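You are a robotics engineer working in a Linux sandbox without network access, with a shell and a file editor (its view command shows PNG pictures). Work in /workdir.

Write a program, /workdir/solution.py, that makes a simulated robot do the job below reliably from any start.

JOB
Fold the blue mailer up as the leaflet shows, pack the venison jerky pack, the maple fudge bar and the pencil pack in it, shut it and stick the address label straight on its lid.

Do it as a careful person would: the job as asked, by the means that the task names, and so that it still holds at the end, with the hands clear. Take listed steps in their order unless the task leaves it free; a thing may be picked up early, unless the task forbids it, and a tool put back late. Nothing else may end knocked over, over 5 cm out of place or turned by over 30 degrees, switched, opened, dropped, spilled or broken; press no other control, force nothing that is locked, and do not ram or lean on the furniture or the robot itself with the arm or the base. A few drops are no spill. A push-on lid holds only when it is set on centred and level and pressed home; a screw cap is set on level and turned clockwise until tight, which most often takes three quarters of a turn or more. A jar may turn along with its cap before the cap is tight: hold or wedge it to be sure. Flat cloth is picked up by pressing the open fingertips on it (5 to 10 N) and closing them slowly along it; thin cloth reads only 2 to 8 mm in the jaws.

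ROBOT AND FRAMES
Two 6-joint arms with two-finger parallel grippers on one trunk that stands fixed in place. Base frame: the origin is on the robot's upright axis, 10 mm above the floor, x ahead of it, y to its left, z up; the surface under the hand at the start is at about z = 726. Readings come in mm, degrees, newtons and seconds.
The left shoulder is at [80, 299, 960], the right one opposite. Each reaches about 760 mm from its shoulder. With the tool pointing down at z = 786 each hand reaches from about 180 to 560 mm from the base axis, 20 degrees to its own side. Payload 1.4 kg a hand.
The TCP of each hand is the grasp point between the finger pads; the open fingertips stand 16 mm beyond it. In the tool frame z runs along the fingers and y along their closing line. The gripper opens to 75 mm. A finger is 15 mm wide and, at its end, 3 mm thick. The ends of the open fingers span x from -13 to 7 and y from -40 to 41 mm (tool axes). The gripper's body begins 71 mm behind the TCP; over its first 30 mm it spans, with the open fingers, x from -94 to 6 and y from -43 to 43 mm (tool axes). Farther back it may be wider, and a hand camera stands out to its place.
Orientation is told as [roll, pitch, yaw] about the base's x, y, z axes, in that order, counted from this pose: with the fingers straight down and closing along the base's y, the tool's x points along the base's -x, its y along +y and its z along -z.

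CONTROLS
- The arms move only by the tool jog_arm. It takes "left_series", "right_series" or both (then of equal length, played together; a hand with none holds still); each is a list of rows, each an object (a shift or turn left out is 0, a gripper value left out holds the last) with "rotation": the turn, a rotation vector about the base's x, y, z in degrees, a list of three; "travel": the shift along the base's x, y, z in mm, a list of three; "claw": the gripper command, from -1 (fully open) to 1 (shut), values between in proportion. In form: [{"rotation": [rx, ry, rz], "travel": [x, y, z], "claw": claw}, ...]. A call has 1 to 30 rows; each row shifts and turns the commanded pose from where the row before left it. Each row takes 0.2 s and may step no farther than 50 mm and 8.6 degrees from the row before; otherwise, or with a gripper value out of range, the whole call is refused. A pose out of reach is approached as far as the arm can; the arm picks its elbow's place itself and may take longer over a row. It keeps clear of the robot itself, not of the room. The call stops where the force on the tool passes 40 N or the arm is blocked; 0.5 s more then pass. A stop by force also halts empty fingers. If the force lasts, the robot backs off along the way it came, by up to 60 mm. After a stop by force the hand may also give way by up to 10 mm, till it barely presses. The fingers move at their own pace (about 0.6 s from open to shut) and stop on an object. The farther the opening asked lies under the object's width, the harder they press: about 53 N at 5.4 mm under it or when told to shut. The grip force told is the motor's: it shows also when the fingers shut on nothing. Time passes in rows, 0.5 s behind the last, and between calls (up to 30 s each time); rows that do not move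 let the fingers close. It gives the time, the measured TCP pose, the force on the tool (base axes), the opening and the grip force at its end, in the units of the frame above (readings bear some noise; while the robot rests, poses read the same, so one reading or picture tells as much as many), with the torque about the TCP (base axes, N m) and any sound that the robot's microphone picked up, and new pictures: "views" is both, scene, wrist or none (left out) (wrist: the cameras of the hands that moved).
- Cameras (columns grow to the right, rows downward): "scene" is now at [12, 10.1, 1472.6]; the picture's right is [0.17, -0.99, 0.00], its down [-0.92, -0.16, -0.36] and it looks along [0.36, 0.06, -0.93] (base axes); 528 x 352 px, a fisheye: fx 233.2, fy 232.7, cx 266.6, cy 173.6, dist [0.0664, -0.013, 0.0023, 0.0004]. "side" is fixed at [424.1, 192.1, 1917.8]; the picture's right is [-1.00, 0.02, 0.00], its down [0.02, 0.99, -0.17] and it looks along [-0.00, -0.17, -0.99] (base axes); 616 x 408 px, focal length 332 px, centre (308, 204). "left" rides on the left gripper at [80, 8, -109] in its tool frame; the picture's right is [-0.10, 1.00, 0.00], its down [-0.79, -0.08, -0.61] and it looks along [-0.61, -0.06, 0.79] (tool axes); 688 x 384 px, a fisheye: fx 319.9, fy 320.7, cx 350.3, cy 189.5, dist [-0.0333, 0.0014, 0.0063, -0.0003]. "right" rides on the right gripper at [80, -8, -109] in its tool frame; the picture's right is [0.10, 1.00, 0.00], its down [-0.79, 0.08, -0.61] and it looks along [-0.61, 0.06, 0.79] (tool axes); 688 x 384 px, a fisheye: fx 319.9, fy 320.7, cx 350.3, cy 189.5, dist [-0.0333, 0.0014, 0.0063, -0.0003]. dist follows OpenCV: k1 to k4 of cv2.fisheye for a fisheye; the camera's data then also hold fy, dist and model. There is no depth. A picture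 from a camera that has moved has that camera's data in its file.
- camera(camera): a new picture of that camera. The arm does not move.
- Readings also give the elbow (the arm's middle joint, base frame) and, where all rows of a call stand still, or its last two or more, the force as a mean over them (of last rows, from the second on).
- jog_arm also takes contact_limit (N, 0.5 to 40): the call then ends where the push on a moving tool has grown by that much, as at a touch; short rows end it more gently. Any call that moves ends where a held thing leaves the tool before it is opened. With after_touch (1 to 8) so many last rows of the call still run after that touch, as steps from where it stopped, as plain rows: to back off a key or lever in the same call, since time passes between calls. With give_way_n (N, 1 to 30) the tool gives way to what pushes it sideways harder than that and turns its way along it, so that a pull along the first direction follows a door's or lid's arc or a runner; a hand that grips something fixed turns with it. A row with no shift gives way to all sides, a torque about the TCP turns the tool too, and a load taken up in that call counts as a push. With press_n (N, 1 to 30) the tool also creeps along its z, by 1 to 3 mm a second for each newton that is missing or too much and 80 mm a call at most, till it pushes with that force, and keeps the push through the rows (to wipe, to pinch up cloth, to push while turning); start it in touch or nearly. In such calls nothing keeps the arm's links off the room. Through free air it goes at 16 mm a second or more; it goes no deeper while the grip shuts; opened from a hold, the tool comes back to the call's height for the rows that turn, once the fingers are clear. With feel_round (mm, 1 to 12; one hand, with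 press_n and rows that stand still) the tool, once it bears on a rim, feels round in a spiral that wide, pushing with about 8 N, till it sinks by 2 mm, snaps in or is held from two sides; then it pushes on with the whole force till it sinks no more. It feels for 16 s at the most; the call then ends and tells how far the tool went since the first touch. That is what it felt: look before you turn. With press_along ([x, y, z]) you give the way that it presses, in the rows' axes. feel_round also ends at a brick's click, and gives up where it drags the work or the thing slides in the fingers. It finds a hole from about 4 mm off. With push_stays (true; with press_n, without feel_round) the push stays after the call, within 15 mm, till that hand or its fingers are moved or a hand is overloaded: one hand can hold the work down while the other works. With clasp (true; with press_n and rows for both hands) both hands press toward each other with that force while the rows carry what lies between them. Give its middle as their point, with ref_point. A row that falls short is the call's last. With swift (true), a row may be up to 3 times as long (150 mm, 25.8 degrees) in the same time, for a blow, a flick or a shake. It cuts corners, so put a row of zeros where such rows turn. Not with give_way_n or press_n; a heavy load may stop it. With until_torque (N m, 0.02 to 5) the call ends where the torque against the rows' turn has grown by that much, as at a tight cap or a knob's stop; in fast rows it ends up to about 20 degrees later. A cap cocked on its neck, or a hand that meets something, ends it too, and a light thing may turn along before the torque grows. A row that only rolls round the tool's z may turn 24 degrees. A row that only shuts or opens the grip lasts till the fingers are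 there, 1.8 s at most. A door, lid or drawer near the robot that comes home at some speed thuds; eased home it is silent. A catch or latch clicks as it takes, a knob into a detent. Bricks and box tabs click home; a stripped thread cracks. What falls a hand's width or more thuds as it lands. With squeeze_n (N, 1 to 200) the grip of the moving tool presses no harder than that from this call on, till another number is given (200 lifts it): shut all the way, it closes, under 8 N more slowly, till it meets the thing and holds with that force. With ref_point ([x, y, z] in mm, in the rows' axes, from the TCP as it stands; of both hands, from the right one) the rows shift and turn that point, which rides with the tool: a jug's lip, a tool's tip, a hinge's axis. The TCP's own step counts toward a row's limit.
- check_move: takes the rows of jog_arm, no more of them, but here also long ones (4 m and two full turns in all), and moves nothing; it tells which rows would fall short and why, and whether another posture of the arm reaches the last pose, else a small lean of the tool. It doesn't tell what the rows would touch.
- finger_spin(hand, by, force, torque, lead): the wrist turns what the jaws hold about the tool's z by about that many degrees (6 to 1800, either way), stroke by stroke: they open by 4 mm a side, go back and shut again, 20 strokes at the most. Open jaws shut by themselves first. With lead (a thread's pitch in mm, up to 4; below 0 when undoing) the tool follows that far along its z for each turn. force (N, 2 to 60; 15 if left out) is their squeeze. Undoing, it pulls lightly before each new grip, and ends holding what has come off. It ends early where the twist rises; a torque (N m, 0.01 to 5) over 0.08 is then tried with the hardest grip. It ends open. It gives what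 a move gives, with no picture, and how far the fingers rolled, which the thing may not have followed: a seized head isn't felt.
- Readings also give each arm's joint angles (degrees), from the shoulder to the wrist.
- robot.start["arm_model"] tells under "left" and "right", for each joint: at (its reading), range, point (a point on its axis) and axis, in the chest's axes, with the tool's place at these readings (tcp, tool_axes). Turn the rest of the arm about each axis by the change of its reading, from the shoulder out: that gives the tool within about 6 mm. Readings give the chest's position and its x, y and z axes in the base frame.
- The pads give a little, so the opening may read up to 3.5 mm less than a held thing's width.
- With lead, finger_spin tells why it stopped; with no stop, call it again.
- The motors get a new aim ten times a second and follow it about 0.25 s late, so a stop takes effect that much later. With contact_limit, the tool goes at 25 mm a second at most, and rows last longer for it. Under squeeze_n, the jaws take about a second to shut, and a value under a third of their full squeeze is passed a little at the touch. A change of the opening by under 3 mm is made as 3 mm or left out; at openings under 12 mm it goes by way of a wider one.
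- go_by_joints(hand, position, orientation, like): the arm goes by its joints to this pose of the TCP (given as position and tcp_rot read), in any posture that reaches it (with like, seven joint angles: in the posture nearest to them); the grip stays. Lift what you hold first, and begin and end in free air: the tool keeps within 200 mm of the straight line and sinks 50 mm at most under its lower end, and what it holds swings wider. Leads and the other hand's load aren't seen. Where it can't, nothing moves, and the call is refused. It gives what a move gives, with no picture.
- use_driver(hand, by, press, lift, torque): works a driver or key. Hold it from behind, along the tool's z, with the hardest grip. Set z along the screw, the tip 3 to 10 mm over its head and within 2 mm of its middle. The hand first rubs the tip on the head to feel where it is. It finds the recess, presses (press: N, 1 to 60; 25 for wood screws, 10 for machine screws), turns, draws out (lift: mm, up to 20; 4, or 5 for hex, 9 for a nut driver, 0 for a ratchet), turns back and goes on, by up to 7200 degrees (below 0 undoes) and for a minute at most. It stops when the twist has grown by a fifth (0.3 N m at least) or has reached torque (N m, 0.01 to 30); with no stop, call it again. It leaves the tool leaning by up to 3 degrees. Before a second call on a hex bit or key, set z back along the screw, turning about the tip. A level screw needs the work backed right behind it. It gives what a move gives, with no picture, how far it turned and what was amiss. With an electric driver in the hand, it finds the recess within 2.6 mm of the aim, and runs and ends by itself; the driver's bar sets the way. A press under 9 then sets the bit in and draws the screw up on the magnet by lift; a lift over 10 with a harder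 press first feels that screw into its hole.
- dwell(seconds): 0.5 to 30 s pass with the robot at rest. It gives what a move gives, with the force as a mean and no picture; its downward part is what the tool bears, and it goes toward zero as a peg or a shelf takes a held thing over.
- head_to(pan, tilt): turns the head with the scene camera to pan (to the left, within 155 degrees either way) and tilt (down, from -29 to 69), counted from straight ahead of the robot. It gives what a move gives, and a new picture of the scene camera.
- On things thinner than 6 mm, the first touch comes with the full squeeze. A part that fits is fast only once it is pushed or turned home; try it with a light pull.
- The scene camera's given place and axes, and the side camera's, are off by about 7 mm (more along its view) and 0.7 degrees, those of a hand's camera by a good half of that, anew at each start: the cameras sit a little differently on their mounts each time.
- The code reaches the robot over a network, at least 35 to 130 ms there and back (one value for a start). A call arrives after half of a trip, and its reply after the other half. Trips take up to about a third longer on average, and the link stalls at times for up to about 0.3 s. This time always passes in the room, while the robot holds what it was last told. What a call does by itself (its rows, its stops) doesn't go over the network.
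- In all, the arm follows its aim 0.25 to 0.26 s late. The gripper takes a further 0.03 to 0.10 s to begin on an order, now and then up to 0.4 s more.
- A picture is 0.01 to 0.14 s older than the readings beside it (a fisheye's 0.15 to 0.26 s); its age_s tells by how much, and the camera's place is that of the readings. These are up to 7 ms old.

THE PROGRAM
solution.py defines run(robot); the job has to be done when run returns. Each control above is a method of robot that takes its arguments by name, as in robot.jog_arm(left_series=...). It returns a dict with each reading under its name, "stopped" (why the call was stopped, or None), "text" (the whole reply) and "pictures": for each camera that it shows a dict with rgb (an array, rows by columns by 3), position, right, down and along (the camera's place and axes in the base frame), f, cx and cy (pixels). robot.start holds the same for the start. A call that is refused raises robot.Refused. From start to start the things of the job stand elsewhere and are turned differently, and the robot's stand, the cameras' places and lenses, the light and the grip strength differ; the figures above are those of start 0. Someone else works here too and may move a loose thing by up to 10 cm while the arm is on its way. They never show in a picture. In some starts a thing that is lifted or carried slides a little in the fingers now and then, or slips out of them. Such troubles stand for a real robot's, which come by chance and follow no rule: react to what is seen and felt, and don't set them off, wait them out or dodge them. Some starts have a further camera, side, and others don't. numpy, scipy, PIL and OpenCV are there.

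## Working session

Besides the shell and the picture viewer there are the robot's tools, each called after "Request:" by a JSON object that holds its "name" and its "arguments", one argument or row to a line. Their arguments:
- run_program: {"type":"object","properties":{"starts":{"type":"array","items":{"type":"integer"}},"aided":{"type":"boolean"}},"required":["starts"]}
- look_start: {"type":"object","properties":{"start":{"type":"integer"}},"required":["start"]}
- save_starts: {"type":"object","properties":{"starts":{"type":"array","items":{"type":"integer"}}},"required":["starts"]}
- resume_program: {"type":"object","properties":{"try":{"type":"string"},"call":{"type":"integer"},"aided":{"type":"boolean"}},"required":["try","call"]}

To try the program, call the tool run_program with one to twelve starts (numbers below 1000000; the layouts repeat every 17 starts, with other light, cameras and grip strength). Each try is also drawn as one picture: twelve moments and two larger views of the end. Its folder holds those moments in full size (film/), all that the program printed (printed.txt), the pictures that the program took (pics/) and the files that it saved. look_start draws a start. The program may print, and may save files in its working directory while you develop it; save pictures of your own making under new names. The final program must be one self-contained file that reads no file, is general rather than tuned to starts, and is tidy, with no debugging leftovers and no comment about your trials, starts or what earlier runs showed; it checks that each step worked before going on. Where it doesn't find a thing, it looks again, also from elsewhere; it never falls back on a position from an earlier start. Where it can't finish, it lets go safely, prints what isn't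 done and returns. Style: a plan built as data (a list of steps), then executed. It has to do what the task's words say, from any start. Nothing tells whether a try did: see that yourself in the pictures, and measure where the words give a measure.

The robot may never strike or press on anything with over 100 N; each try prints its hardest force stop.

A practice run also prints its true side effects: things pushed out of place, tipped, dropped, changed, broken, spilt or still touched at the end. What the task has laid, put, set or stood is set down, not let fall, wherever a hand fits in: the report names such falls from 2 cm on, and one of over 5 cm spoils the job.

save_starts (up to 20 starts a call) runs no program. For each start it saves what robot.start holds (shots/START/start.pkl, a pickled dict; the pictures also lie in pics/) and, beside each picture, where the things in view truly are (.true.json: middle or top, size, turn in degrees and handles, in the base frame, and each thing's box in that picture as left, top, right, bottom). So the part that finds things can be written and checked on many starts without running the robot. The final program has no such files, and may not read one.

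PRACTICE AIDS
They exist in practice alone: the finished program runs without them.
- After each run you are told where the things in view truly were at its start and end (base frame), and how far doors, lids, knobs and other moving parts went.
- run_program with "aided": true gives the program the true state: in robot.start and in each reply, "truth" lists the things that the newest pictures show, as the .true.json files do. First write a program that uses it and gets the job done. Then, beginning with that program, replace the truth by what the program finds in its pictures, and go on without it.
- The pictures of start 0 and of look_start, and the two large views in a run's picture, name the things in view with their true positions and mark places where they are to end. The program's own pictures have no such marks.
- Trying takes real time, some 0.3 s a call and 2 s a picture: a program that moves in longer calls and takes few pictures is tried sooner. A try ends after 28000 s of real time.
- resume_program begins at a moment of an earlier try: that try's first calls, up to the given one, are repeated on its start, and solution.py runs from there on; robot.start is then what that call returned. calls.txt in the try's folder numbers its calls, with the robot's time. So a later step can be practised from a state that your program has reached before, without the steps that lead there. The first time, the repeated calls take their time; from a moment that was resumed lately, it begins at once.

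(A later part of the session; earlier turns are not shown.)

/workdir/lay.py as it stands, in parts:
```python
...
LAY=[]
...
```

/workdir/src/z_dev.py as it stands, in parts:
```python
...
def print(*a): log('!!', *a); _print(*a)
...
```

```bash
cd /workdir; cat fake.py all.sh lg.sh t0.py lay.py; ls fake2.py; python3 -c "
from lay import LAY
for k in range(17): print(k, LAY[k])" | cut -c1-400
```

```text
"""kinematic dry run of the dev build: fake.py starts..."""
import pickle,numpy as np,os,sys,time,glob,cv2
from scipy.spatial.transform import Rotation as Rot
from lay import LAY
EDGE={2:290,8:280,9:265,4:265,10:265,15:265,13:250,7:230}; LEAF={12:620,5:680,6:670,16:680,0:720,1:710}
class Fake:
    class Refused(Exception): pass
    def __init__(s,st):
        s.start=pickle.load(open(f'/workdir/shots/{st}/start.pkl','rb')); s.start['fake']=1; s.r=dict(s.start,text='',stopped=None,truth=list(LAY[st].values())); s.n=0; s.pics=0
    def jog_arm(s,**k):
        for h in ('left','right'):
            p=np.array(s.r[h+'_position']); R=Rot.from_euler('xyz',s.r[h+'_tcp_rot'],degrees=True)
            for row in k.get(h+'_series',[]):
                assert np.linalg.norm(row['travel'])<=50 and np.linalg.norm(row['rotation'])<=8.6
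                p=p+row['travel']; R=Rot.from_rotvec(row['rotation'],degrees=True)*R
                if 'claw' in row: s.r[h+'_grip_width']=round(37.5*(1-row['claw']),1)
            s.r[h+'_position']=p; s.r[h+'_tcp_rot']=R.as_euler('xyz',degrees=True)
        s.r['t']+=.6+.2*max(len(k.get(h+'_series',[])) for h in ('left','right')); s.n+=1
        return dict(s.r)
    def camera(s,**k): s.pics+=1; return dict(s.r)
    head_to=dwell=go_by_joints=camera
def patch(G,st):
    L=LAY[st]; J,B,Frame,lat=G['Job'],G['Belief'],G['Frame'],G['lattice']; z=L['blue mailer']['centre'][2]-1
    fr=lambda n,h=0:Frame([*L[n]['centre'][:2],z+h],L[n]['yaw'])
    def cal(s):
        s.overview(); s.belief.mean[84:88]=[*fr('blue mailer').origin,L['blue mailer']['yaw']]; s.facts.add('calibrated'); s.earlier=s.belief.mean.copy(); e=EDGE.get(st,212); x=LEAF.get(st,780)
        s.table=np.float32([[e,-700],[900,-700],[900,700],[e,700]])
        M=G['MAP']; H=np.zeros(M.shape[:2])
        def box(F,lo,hi,h): p=F.to_local(M)[...,:2]; H[((p>lo)&(p<hi)).all(-1)]=h
        box(fr('maple fudge bar'),[-88,-138],[88,138],20); box(fr('address label'),[-58,-18],[90,125],82); box(Frame([x,20 if st==12 else 200,0],13 if st==12 else 0),[0,-320 if st==12 else -430],[300,0],260)
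        s.clutter=G['Clutter'](H,z)
        G['table_layout']=lambda *a:(s.table,s.clutter)
    J.calibrate=cal; B.update=lambda *a:1; B.agreement=lambda *a:1; J.holds=lambda *a:None; J.heard_tabs=lambda s,side:s.facts.add(('latched',side))
    class V:
        def __init__(s,side,*a): s.side=side
        def mask_robot(s,*a): pass
    G['View']=V; B.place=lambda *a:None
    if os.path.exists('/workdir/fake2.py'): exec(open('/workdir/fake2.py').read(),dict(locals(),np=np))
if __name__=='__main__':
    for st in sys.argv[1:]:
        os.system(f'rm -rf /tmp/dry/{st}'); os.makedirs(f'/tmp/dry/{st}'); os.chdir(f'/tmp/dry/{st}'); G={}; exec(compile(open('/workdir/solution.py').read(),'/workdir/solution.py','exec'),G); patch(G,int(st))
        t=time.time(); f=Fake(int(st)); G['run'](f); o=''
        for l in open('log.txt'):
            if l[:2]=='==': k=l.split()[1]
            if 'drag to' in l: w=l.replace('[',' ').replace(']',' ').split(); o+=' %s:(%.0f,%.0f,%s)'%(k,float(w[2]),float(w[3]),w[5])
            if 'arms' in l[:9]: o+=' <%s %s>'%(k,l.split()[1])
            if 'spare' in l and min(float(l.split()[1]),float(l.split()[3])+5)<4: o+=' [%s! %s %s]'%(k,l.split()[1],l.split()[3])
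        print(st,'calls',f.n,'pics',f.pics,'sim %.0f cpu %.0f'%(f.r['t'],time.time()-t),o)
export OMP_NUM_THREADS=1 OPENBLAS_NUM_THREADS=1
python3 mk.py && (python3 fake.py 0 1 2 3 4 5 6 7 8 > /tmp/a.txt & python3 fake.py 9 10 11 12 13 14 15 16 > /tmp/b.txt; wait; cat /tmp/a.txt /tmp/b.txt | cut -c1-330)
#!/bin/bash
# lg.sh RUN_N first_step last_step [brief]
f=runs/${1/_/_start}/log.txt
awk -v a=$2 -v b=$3 '/^==/{on=($2>=a && $2<=b)} on' $f | sed -E 's/ +/ /g; s/\[ /[/g; s/\. /.0 /g; s/ \]/]/g; s/approached as far as the arm can: //' | { if [ -n "$4" ]; then grep -v ' err \[.*F \['; else cat; fi; } | cut -c1-230
import pickle,glob,time,sys
exec(''.join(open(f).read() for f in sorted(glob.glob('/workdir/src/[a-y]_*.py'))))
np.set_printoptions(precision=2,suppress=True,linewidth=200)
def mounts(S):
    out={}
    for s in SIDES:
        p,R=read_pose(S,s); e,A=given_pose(S['pictures'][NAME[s]]); out[s]=((e-p)@R,R.T@A)
    return out
def views(B,d,F={}):
    q={s:inverse(s,*read_pose(d,s))[0] for s in SIDES}; Z=np.zeros(3)
    balls=np.vstack([arm_balls(forward(s,B.from_reading(s,q[s],F.get(s,Z))),d[NAME[s]+'_grip_width']) for s in SIDES])
    V=[View(s,d['pictures'][n],q.get(s),F.get(s,Z)) for s,n in NAME.items() if n in d['pictures']]
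    for v in V: B.place(v); v.mask_robot(balls)
    return V
def load(p): return [pickle.load(open(f,'rb')) for f in sorted(glob.glob(p))]
def draw(B,v,sc=1):
    im=cv2.resize(np.ascontiguousarray(v.picture['rgb'][:,:,::-1]),None,fx=sc,fy=sc,interpolation=cv2.INTER_CUBIC)
    i,P,g,f=v.match_edges(*B.poses(),3)
    for q,x in zip(v.project(P),f): cv2.circle(im,tuple(np.int32(((q+.5)*sc-.5)*16)),16,(0,0,255) if np.isnan(x) else (0,255,0) if abs(x)<1.2 else (0,255,255),-1,cv2.LINE_AA,4)
    return im
def mont(ims,cols,sc=1):
    H=max(i.shape[0] for i in ims);W=max(i.shape[1] for i in ims); M=np.zeros((-(-len(ims)//cols)*H,cols*W,3),np.uint8)
    for k,im in enumerate(ims): M[k//cols*H:k//cols*H+im.shape[0],k%cols*W:k%cols*W+im.shape[1]]=im
    cv2.imwrite('/workdir/v/a.png',cv2.resize(M,None,fx=sc,fy=sc,interpolation=cv2.INTER_AREA))
TN={'front':'front wall','back':'back wall','lid':'lid','tuck':'tuck flap','front ear':'front ear','back ear':'back ear','wing':'lid wing','outer':'outer wall','ridge':'wall top','inner':'inner wall'}
def tname(p): return 'blue mailer '+(TN[p] if isinstance(p,str) else NAME[p[1]]+' '+TN[p[0]])
def bel(st):
    B=Belief(None); B.mounts,B.mean,B.cov=pickle.load(open(f'/workdir/v/b{st}.pkl','rb')); return B
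def pic(f,B=None):
    d=pickle.load(open(f,'rb'))
    if B is None: B=Belief(d['mounts']); B.mean=d['mean'].copy(); B.fix_errors()
    v=View(d['side'],d['picture'],d['reading'],d['push'],d['cast']); B.place(v); v.mask_robot(d['balls']); v.T=d['T']; return B,v
import json,glob
LAY=[]
for s in range(17):
    T={}
    for f in glob.glob(f'/workdir/shots/{s}/pics/*.true.json'):
        for t in json.load(open(f))['things']: T[t['name']]=t
    LAY.append(T)
0 {'blue mailer': {'name': 'blue mailer', 'centre': [344.0, 66.0, 727.0], 'size': [196.0, 118.0, 3.0], 'yaw': -126.0, 'tilt': 0, 'foot_top_z': [725.0, 728.0], 'box': [93, 20, 254, 182]}, 'venison jerky pack': {'name': 'venison jerky pack', 'centre': [338.0, 408.0, 737.0], 'size': [118.0, 46.0, 16.0], 'yaw': -72.0, 'tilt': 0, 'foot_top_z': [729.0, 745.0], 'box': [394, 24, 514, 119]}, 'blue mailer i
1 {'blue mailer': {'name': 'blue mailer', 'centre': [377.0, -14.0, 732.0], 'size': [196.0, 118.0, 3.0], 'yaw': -138.0, 'tilt': 0, 'foot_top_z': [731.0, 734.0], 'box': [104, 39, 251, 195]}, 'venison jerky pack': {'name': 'venison jerky pack', 'centre': [362.0, 382.0, 743.0], 'size': [118.0, 46.0, 16.0], 'yaw': -142.0, 'tilt': 0, 'foot_top_z': [735.0, 751.0], 'box': [419, 31, 507, 132]}, 'blue maile
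2 {'blue mailer': {'name': 'blue mailer', 'centre': [453.0, -109.0, 731.0], 'size': [196.0, 118.0, 3.0], 'yaw': -42.0, 'tilt': 0, 'foot_top_z': [730.0, 733.0], 'box': [84, 148, 130, 241]}, 'venison jerky pack': {'name': 'venison jerky pack', 'centre': [606.0, 253.0, 742.0], 'size': [118.0, 46.0, 16.0], 'yaw': 99.0, 'tilt': 0, 'foot_top_z': [734.0, 750.0], 'box': [273, 248, 303, 275]}, 'blue mailer
3 {'blue mailer': {'name': 'blue mailer', 'centre': [375.0, 26.0, 737.0], 'size': [196.0, 118.0, 3.0], 'yaw': -102.0, 'tilt': 0, 'foot_top_z': [735.0, 738.0], 'box': [105, 67, 225, 167]}, 'venison jerky pack': {'name': 'venison jerky pack', 'centre': [339.0, 407.0, 747.0], 'size': [118.0, 46.0, 16.0], 'yaw': -55.0, 'tilt': 0, 'foot_top_z': [739.0, 755.0], 'box': [370, 26, 472, 116]}, 'blue mailer 
4 {'blue mailer': {'name': 'blue mailer', 'centre': [418.0, 33.0, 743.0], 'size': [196.0, 118.0, 3.0], 'yaw': -85.0, 'tilt': 0, 'foot_top_z': [741.0, 744.0], 'box': [99, 171, 186, 234]}, 'venison jerky pack': {'name': 'venison jerky pack', 'centre': [652.0, 446.0, 753.0], 'size': [118.0, 46.0, 16.0], 'yaw': 113.0, 'tilt': 0, 'foot_top_z': [745.0, 761.0], 'box': [324, 268, 388, 300]}, 'blue mailer 
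5 {'blue mailer': {'name': 'blue mailer', 'centre': [339.0, -25.0, 742.0], 'size': [196.0, 118.0, 3.0], 'yaw': -73.0, 'tilt': 0, 'foot_top_z': [740.0, 743.0], 'box': [19, 137, 80, 223]}, 'venison jerky pack': {'name': 'venison jerky pack', 'centre': [483.0, 369.0, 752.0], 'size': [118.0, 46.0, 16.0], 'yaw': -4.0, 'tilt': 0, 'foot_top_z': [744.0, 760.0], 'box': [195, 208, 226, 232]}, 'blue mailer i
6 {'blue mailer': {'name': 'blue mailer', 'centre': [240.0, -170.0, 736.0], 'size': [196.0, 118.0, 3.0], 'yaw': -107.0, 'tilt': 0, 'foot_top_z': [734.0, 737.0], 'box': [54, -36, 211, 113]}, 'venison jerky pack': {'name': 'venison jerky pack', 'centre': [407.0, 231.0, 746.0], 'size': [118.0, 46.0, 16.0], 'yaw': -39.0, 'tilt': 0, 'foot_top_z': [738.0, 754.0], 'box': [396, 67, 488, 162]}, 'blue maile
7 {'blue mailer': {'name': 'blue mailer', 'centre': [384.0, -113.0, 727.0], 'size': [196.0, 118.0, 3.0], 'yaw': -109.0, 'tilt': 0, 'foot_top_z': [725.0, 728.0], 'box': [105, 70, 239, 191]}, 'venison jerky pack': {'name': 'venison jerky pack', 'centre': [284.0, 289.0, 737.0], 'size': [118.0, 46.0, 16.0], 'yaw': -82.0, 'tilt': 0, 'foot_top_z': [729.0, 745.0], 'box': [427, 12, 540, 84]}, 'blue mailer
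8 {'blue mailer': {'name': 'blue mailer', 'centre': [438.0, -55.0, 743.0], 'size': [196.0, 118.0, 3.0], 'yaw': -113.0, 'tilt': 0, 'foot_top_z': [742.0, 745.0], 'box': [147, 115, 281, 209]}, 'venison jerky pack': {'name': 'venison jerky pack', 'centre': [423.0, 403.0, 754.0], 'size': [118.0, 46.0, 16.0], 'yaw': 164.0, 'tilt': 0, 'foot_top_z': [746.0, 762.0], 'box': [489, 80, 558, 168]}, 'blue maile
9 {'blue mailer': {'name': 'blue mailer', 'centre': [424.0, -51.0, 746.0], 'size': [196.0, 118.0, 3.0], 'yaw': -81.0, 'tilt': 0, 'foot_top_z': [745.0, 748.0], 'box': [56, 157, 133, 225]}, 'venison jerky pack': {'name': 'venison jerky pack', 'centre': [502.0, 323.0, 757.0], 'size': [118.0, 46.0, 16.0], 'yaw': -91.0, 'tilt': 0, 'foot_top_z': [749.0, 765.0], 'box': [275, 227, 306, 257]}, 'blue mailer
10 {'blue mailer': {'name': 'blue mailer', 'centre': [439.0, -34.0, 728.0], 'size': [196.0, 118.0, 3.0], 'yaw': -80.0, 'tilt': 0, 'foot_top_z': [727.0, 730.0], 'box': [129, 76, 261, 171]}, 'venison jerky pack': {'name': 'venison jerky pack', 'centre': [525.0, 415.0, 739.0], 'size': [118.0, 46.0, 16.0], 'yaw': 120.0, 'tilt': 0, 'foot_top_z': [731.0, 747.0], 'box': [460, 151, 513, 192]}, 'blue maile
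11 {'blue mailer': {'name': 'blue mailer', 'centre': [352.0, -4.0, 727.0], 'size': [196.0, 118.0, 3.0], 'yaw': -89.0, 'tilt': 0, 'foot_top_z': [726.0, 729.0], 'box': [23, 158, 97, 228]}, 'venison jerky pack': {'name': 'venison jerky pack', 'centre': [437.0, 415.0, 738.0], 'size': [118.0, 46.0, 16.0], 'yaw': -109.0, 'tilt': 0, 'foot_top_z': [730.0, 746.0], 'box': [204, 191, 290, 234]}, 'blue mailer
12 {'blue mailer': {'name': 'blue mailer', 'centre': [262.0, -180.0, 727.0], 'size': [196.0, 118.0, 3.0], 'yaw': -84.0, 'tilt': 0, 'foot_top_z': [726.0, 729.0], 'box': [80, -4, 235, 128]}, 'venison jerky pack': {'name': 'venison jerky pack', 'centre': [415.0, 198.0, 738.0], 'size': [118.0, 46.0, 16.0], 'yaw': -14.0, 'tilt': 0, 'foot_top_z': [730.0, 746.0], 'box': [400, 108, 463, 191]}, 'blue maile
13 {'blue mailer': {'name': 'blue mailer', 'centre': [439.0, -124.0, 736.0], 'size': [196.0, 118.0, 3.0], 'yaw': -108.0, 'tilt': 0, 'foot_top_z': [735.0, 738.0], 'box': [120, 116, 257, 219]}, 'venison jerky pack': {'name': 'venison jerky pack', 'centre': [594.0, 281.0, 747.0], 'size': [118.0, 46.0, 16.0], 'yaw': 102.0, 'tilt': 0, 'foot_top_z': [739.0, 755.0], 'box': [437, 243, 449, 271]}, 'blue ma
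14 {'blue mailer': {'name': 'blue mailer', 'centre': [354.0, -22.0, 735.0], 'size': [196.0, 118.0, 3.0], 'yaw': -56.0, 'tilt': 0, 'foot_top_z': [733.0, 736.0], 'box': [115, 43, 240, 196]}, 'venison jerky pack': {'name': 'venison jerky pack', 'centre': [442.0, 288.0, 745.0], 'size': [118.0, 46.0, 16.0], 'yaw': 19.0, 'tilt': 0, 'foot_top_z': [737.0, 753.0], 'box': [363, 112, 431, 204]}, 'blue mailer
15 {'blue mailer': {'name': 'blue mailer', 'centre': [423.0, -10.0, 743.0], 'size': [196.0, 118.0, 3.0], 'yaw': -82.0, 'tilt': 0, 'foot_top_z': [741.0, 744.0], 'box': [40, 150, 112, 226]}, 'venison jerky pack': {'name': 'venison jerky pack', 'centre': [531.0, 293.0, 753.0], 'size': [118.0, 46.0, 16.0], 'yaw': -62.0, 'tilt': 0, 'foot_top_z': [745.0, 761.0], 'box': [177, 216, 218, 255]}, 'blue maile
16 {'blue mailer': {'name': 'blue mailer', 'centre': [315.0, -69.0, 738.0], 'size': [196.0, 118.0, 3.0], 'yaw': -73.0, 'tilt': 0, 'foot_top_z': [737.0, 740.0], 'box': [-2, 87, 63, 189]}, 'venison jerky pack': {'name': 'venison jerky pack', 'centre': [536.0, 314.0, 749.0], 'size': [118.0, 46.0, 16.0], 'yaw': 75.0, 'tilt': 0, 'foot_top_z': [741.0, 757.0], 'box': [170, 222, 220, 256]}, 'blue mailer ils: cannot access 'fake2.py': No such file or directory
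```

```bash
cd /workdir; python3 -c "
from lay import LAY
import numpy as np
print(list(LAY[0]))
for k in range(17):
    L=LAY[k]; o='%2d'%k
    for n in ('blue mailer','venison jerky pack','maple fudge bar','pencil pack','address label'):
        t=L[n]; o+=' | %4d %4d %4d'%(t['centre'][0],t['centre'][1],t['yaw'])
        if 'mailer' not in n: o+=' r%3d'%np.hypot(t['centre'][0]-60,abs(t['centre'][1])-300)
    print(o)
print([ (n,t) for n,t in LAY[0].items() if 'inside' in n or 'place' in n or 'spot' in n])
"; cat ed.py
```

```text
['blue mailer', 'venison jerky pack', 'blue mailer inside', 'maple fudge bar', 'pencil pack', 'address label', 'blue mailer left front ear', 'blue mailer right outer wall', 'blue mailer right wall top', 'blue mailer right front ear', 'blue mailer left wall top', 'blue mailer left outer wall', 'blue mailer right inner wall', 'blue mailer right back ear', 'blue mailer left inner wall', 'treat tray']
 0 |  344   66 -126 |  338  408  -72 r298 |  415  430  -74 r378 |  492  452  -76 r457 |  300 -380  -94 r252
 1 |  377  -14 -138 |  362  382 -142 r312 |  410  317 -144 r350 |  457  253 -146 r399 |  345 -442  -89 r318
 2 |  453 -109  -42 |  606  253   99 r548 |  527  243   97 r470 |  448  234   95 r393 |  404 -452 -102 r376
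 3 |  375   26 -102 |  339  407  -55 r298 |  406  450  -57 r377 |  473  494  -59 r456 |  373 -387  -59 r324
 4 |  418   33  -85 |  652  446  113 r609 |  577  417  111 r530 |  502  389  109 r450 |  393 -334 -126 r334
 5 |  339  -25  -73 |  483  369   -4 r428 |  492  448   -6 r456 |  500  528   -8 r495 |  428 -342  -65 r370
 6 |  240 -170 -107 |  407  231  -39 r353 |  460  291  -41 r400 |  513  351  -43 r455 |  293 -535  -71 r330
 7 |  384 -113 -109 |  284  289  -82 r224 |  363  296  -84 r303 |  443  304  -86 r383 |  378 -419  -78 r339
 8 |  438  -55 -113 |  423  403  164 r377 |  398  327  162 r339 |  373  250  160 r316 |  449 -411 -120 r404
 9 |  424  -51  -81 |  502  323  -91 r442 |  582  319  -93 r522 |  662  315  -95 r602 |  437 -420 -116 r395
10 |  439  -34  -80 |  525  415  120 r479 |  454  378  118 r401 |  383  341  116 r325 |  376 -412  -98 r335
11 |  352   -4  -89 |  437  415 -109 r394 |  512  386 -111 r460 |  586  357 -113 r529 |  381 -385  -88 r332
12 |  262 -180  -84 |  415  198  -14 r369 |  437  275  -16 r377 |  460  352  -18 r403 |  295 -488  -96 r300
13 |  439 -124 -108 |  594  281  102 r534 |  515  267  100 r456 |  436  253   98 r378 |  438 -474 -105 r416
14 |  354  -22  -56 |  442  288   19 r382 |  419  365   17 r364 |  396  442   15 r364 |  332 -450  -92 r310
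15 |  423  -10  -82 |  531  293  -62 r471 |  603  328  -64 r543 |  675  363  -66 r618 |  422 -466  -98 r398
16 |  315  -69  -73 |  536  314   75 r476 |  460  337   73 r401 |  383  360   71 r328 |  352 -402 -104 r309
[('blue mailer inside', {'name': 'blue mailer inside', 'top': [347.0, 64.0, 728.0], 'size': [152.0, 91.0], 'yaw': -126.0})]
import glob
def sub(k,a,b):
    f=glob.glob(f'/workdir/src/{k}_*.py')[0]; s=open(f).read(); assert s.count(a)==1,(f,a,s.count(a)); open(f,'w').write(s.replace(a,b))
def between(k,a,b,new):
    "replace from the start of a up to (not including) b"
    f=glob.glob(f'/workdir/src/{k}_*.py')[0]; s=open(f).read(); assert s.count(a)==1,(f,a,s.count(a)); i=s.index(a); j=s.index(b,i+1) if b else len(s); open(f,'w').write(s[:i]+new+s[j:])
```

View /workdir/start0/pics/000_scene.png

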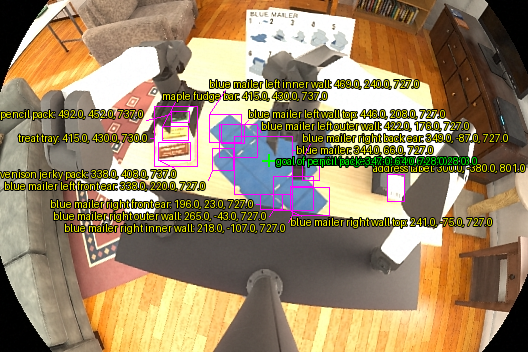

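View /workdir/start0/pics/000_left.png

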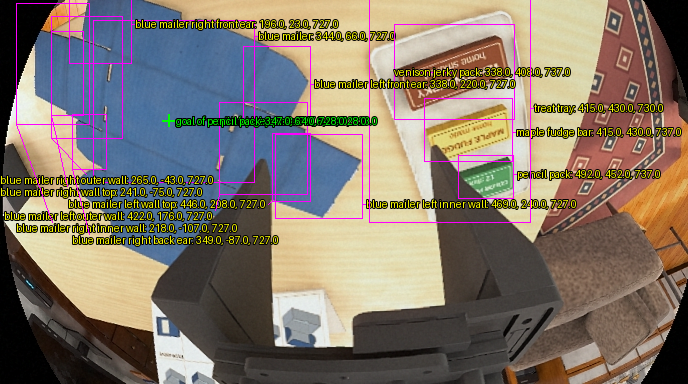

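```bash
cd /workdir; ls runs | tr '\n' ' ' | tail -c 500; echo; for r in 052 ; do d=$(ls -d runs/${r}_*); cat $d/log.txt 2>/dev/null | sed -E 's/ +/ /g' | cut -c1-190 | tail -50; done
```

```text
 033_start11 034_start11 035_start11 036_start11 037_start11 038_start11 039_start11 040_start11 041_start11 042_start11 043_start11 044_start11 045_start11 046_start11 047_start11 048_start11 049_start11 050_start11 051_start11 052_start11 053_start11 054_start11 055_start0 055_start12 055_start2 055_start3 055_start6 055_start9 056_start0 056_start12 056_start2 057_start0 057_start12 058_start0 059_start0 060_start12 061_start0 061_start4 061_start5 062_start4 063_start4 064_start4 065_start4 
100 t342 b50 l at [-92.7 36.5 77.4] err [2.3 1.5 2.4] F [-2.7 -0.1 25.1] g 0.0
100 t342 b50 r at [ -8.8 -88.9 59.4] err [1.2 5.9 7.2] F [ 8.8 -11.7 24.8] g 0.0
 tf=59 fw=91 lwt=90 l=86 bw=91
101 t344 round r at [ -8.7 -120.5 33.3] err [ 1.3 -8.5 -4.7] F [ 3. -5.7 1.2] g 0.0
 blue m[443.0, -23.0, 727.0] y-89.0 t0 tf=43
102 t346 up r at [ -2.8 -99.7 59.8] err [ 7.2 -4.7 -6.2] F [ 1.6 -4.8 -3.9] g 0.0
 blue m[446.0, -25.0, 728.0] y-88.0 t0 tf=70 l=72 bw=88
103 t349 in1 r at [ -3.8 -69.4 77.4] err [ 6.2 -1.4 -2.6] F [ 2.7 -5.8 0.8] g 0.0
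 blue m[446.0, -25.0, 727.0] y-87.0 t0 tf=101 liw=89 l=56
104 t351 in2 r at [ -4.7 -48.5 77.6] err [ 5.3 -0.5 -2.4] F [ 2. -3.3 0.4] g 0.0
 blue m[447.0, -25.0, 727.0] y-87.0 t0 tf=120 l=51
105 t353 dn1 r at [ -9.4 -44.2 62.8] err [0.6 0.8 0.8] F [-0. -1.4 3.3] g 0.0
 tf=123 l=54
106 t355 over l at [-71.6 24.2 136.4] err [0.4 1.8 2.2] F [-0.5 -0.7 0.4] g 0.0
 blue m[462.0, -22.0, 727.0] y-85.0 t0 fw=90 tf=111 llw=88 low=90
107 t358 lid l at [-71.3 3.6 113.9] err [0.7 6.2 6. ] F [-2.5 3.3 5.7] g 0.0
 tf=114 l=59
108 t361 out l at [-69.8 -3.2 105.1] err [2.2 2.5 3.8] F [-1.4 -0.5 1.9] g 0.0
108 t361 out r at [160.8 -59.3 148.4] err [ 0.8 0.7 -1.6] F [-1. 3.9 -0.2] g 0.0
 blue m[462.0, -23.0, 727.0] y-82.0 t0 l=67 tf=104 bw=90 fw=89
109 t365 home l at [-73.7 -8.3 76.2] err [-1.7 2.7 -1.3] F [-1.3 -1.8 11.2] g 0.0
 l=91 tf=88
110 t369 end l at [-199.2 -38.5 129.4] err [ 0.8 1.5 -0.6] F [-0.2 4.7 0.6] g 0.0
```

```bash
cd /workdir; d=$(ls -d runs/054_*); cat $d/log.txt | sed -E 's/ +/ /g' | cut -c1-200 | tail -36; cat show.py; ls $(ls -d runs/052_*)/pics | head -50 | tr '\n' ' '
```

```text
119 t395 above l at [-90.3 10.5 130.2] err [-0.3 0.5 0.2] F [-3. -5.3 0.6] g 0.0
119 t395 above r at [ 13.8 -29.3 125.6] err [-1.2 -1.3 0.6] F [0.4 0. 2.5] g 0.3
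 addres[466.0, -40.0, 830.0] y-86.0 t37 llw=89 row=90
120 t397 z90 r at [ 13.6 -31.2 105.5] err [-1.4 -1.2 -0.5] F [ 1. 1.1 -0.1] g 0.3
 addres[468.0, -40.0, 818.0] y-86.0 t22
121 t398 z80 r at [ 14.4 -34.2 94.5] err [-0.6 -1.2 0.5] F [0. 1. 2.9] g 0.3
 addres[467.0, -41.0, 813.0] y-86.0 t13
122 t402 press l at [16.9 34.9 80.5] err [1.9 2.9 2.5] F [-1.7 -2.4 10.7] g 0.0
 addres[467.0, -41.0, 812.0] y-86.0 t18 blue m[461.0, -19.0, 727.0] y-82.0 t0 lbe=90
123 t403 open r at [ 14.4 -33.2 97.3] err [-0.6 -0.2 0.3] F [-0.3 -0.2 -2.4] g 10.2
 addres[466.0, -41.0, 811.0] y-86.0 t16
124 t406 back r at [ 13.8 -71.5 102.6] err [-1.2 -1.5 -2.4] F [-0.1 1.3 -3. ] g 10.2
 addres[464.0, -42.0, 800.0] y-86.0 t1
125 t408 off l at [-60.3 14. 128.5] err [-0.3 4. -1.5] F [ 3.1 4.4 -0.3] g 0.0
125 t408 off r at [ 14.7 -86.5 120.9] err [-0.3 -1.5 0.9] F [ 0.8 1.2 -2. ] g 10.2
 addres[464.0, -42.0, 799.0] y-86.0 t2
"""show.py RUN_N cols scale [-e] calls... (a-b ranges, optional :lrs)"""
from t0 import *
run='/workdir/runs/'+sys.argv[1].replace('_','_start'); ims=[]; edges='-e' in sys.argv
for sp in sys.argv[4:]:
    if sp=='-e': continue
    if '_' in sp: run='/workdir/runs/'+sp.replace('_','_start'); continue
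    k,_,cs=sp.partition(':'); a,_,b=k.partition('-')
    for f in sorted(glob.glob(run+'/p*.pkl')):
        n=int(f.split('/')[-1][1:-6])
        if int(a)<=n<=int(b or a) and f[-5] in (cs or 'lrs'):
            B,v=pic(f); im=draw(B,v) if edges else v.picture['rgb'][:,:,::-1].copy()
            im=cv2.rotate(im,1) if v.side else cv2.resize(im[50:242,92:436],(688,384),interpolation=cv2.INTER_CUBIC)
            cv2.putText(im,'%d%s'%(n,f[-5]),(4,30),0,1,(0,255,255),2); ims.append(im)
mont(ims,int(sys.argv[2]),float(sys.argv[3]))
143_left.json 143_left.png 143_right.json 143_right.png 143_scene.json 143_scene.png 145_left.json 145_left.png 145_right.json 145_right.png 145_scene.json 145_scene.png 146_left.json 146_left.png 146_right.json 146_right.png 146_scene.json 146_scene.png 147_left.json 147_left.png 147_right.json 147_right.png 147_scene.json 147_scene.png 148_left.json 148_left.png 148_right.json 148_right.png 148_scene.json 148_scene.png 149_left.json 149_left.png 149_right.json 149_right.png 149_scene.json 149_scene.png 150_left.json 150_left.png 150_right.json 150_right.png 150_scene.json 150_scene.png 151_left.json 151_left.png 151_right.json 151_right.png 151_scene.json 151_scene.png 152_left.json 152_left.png 
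```

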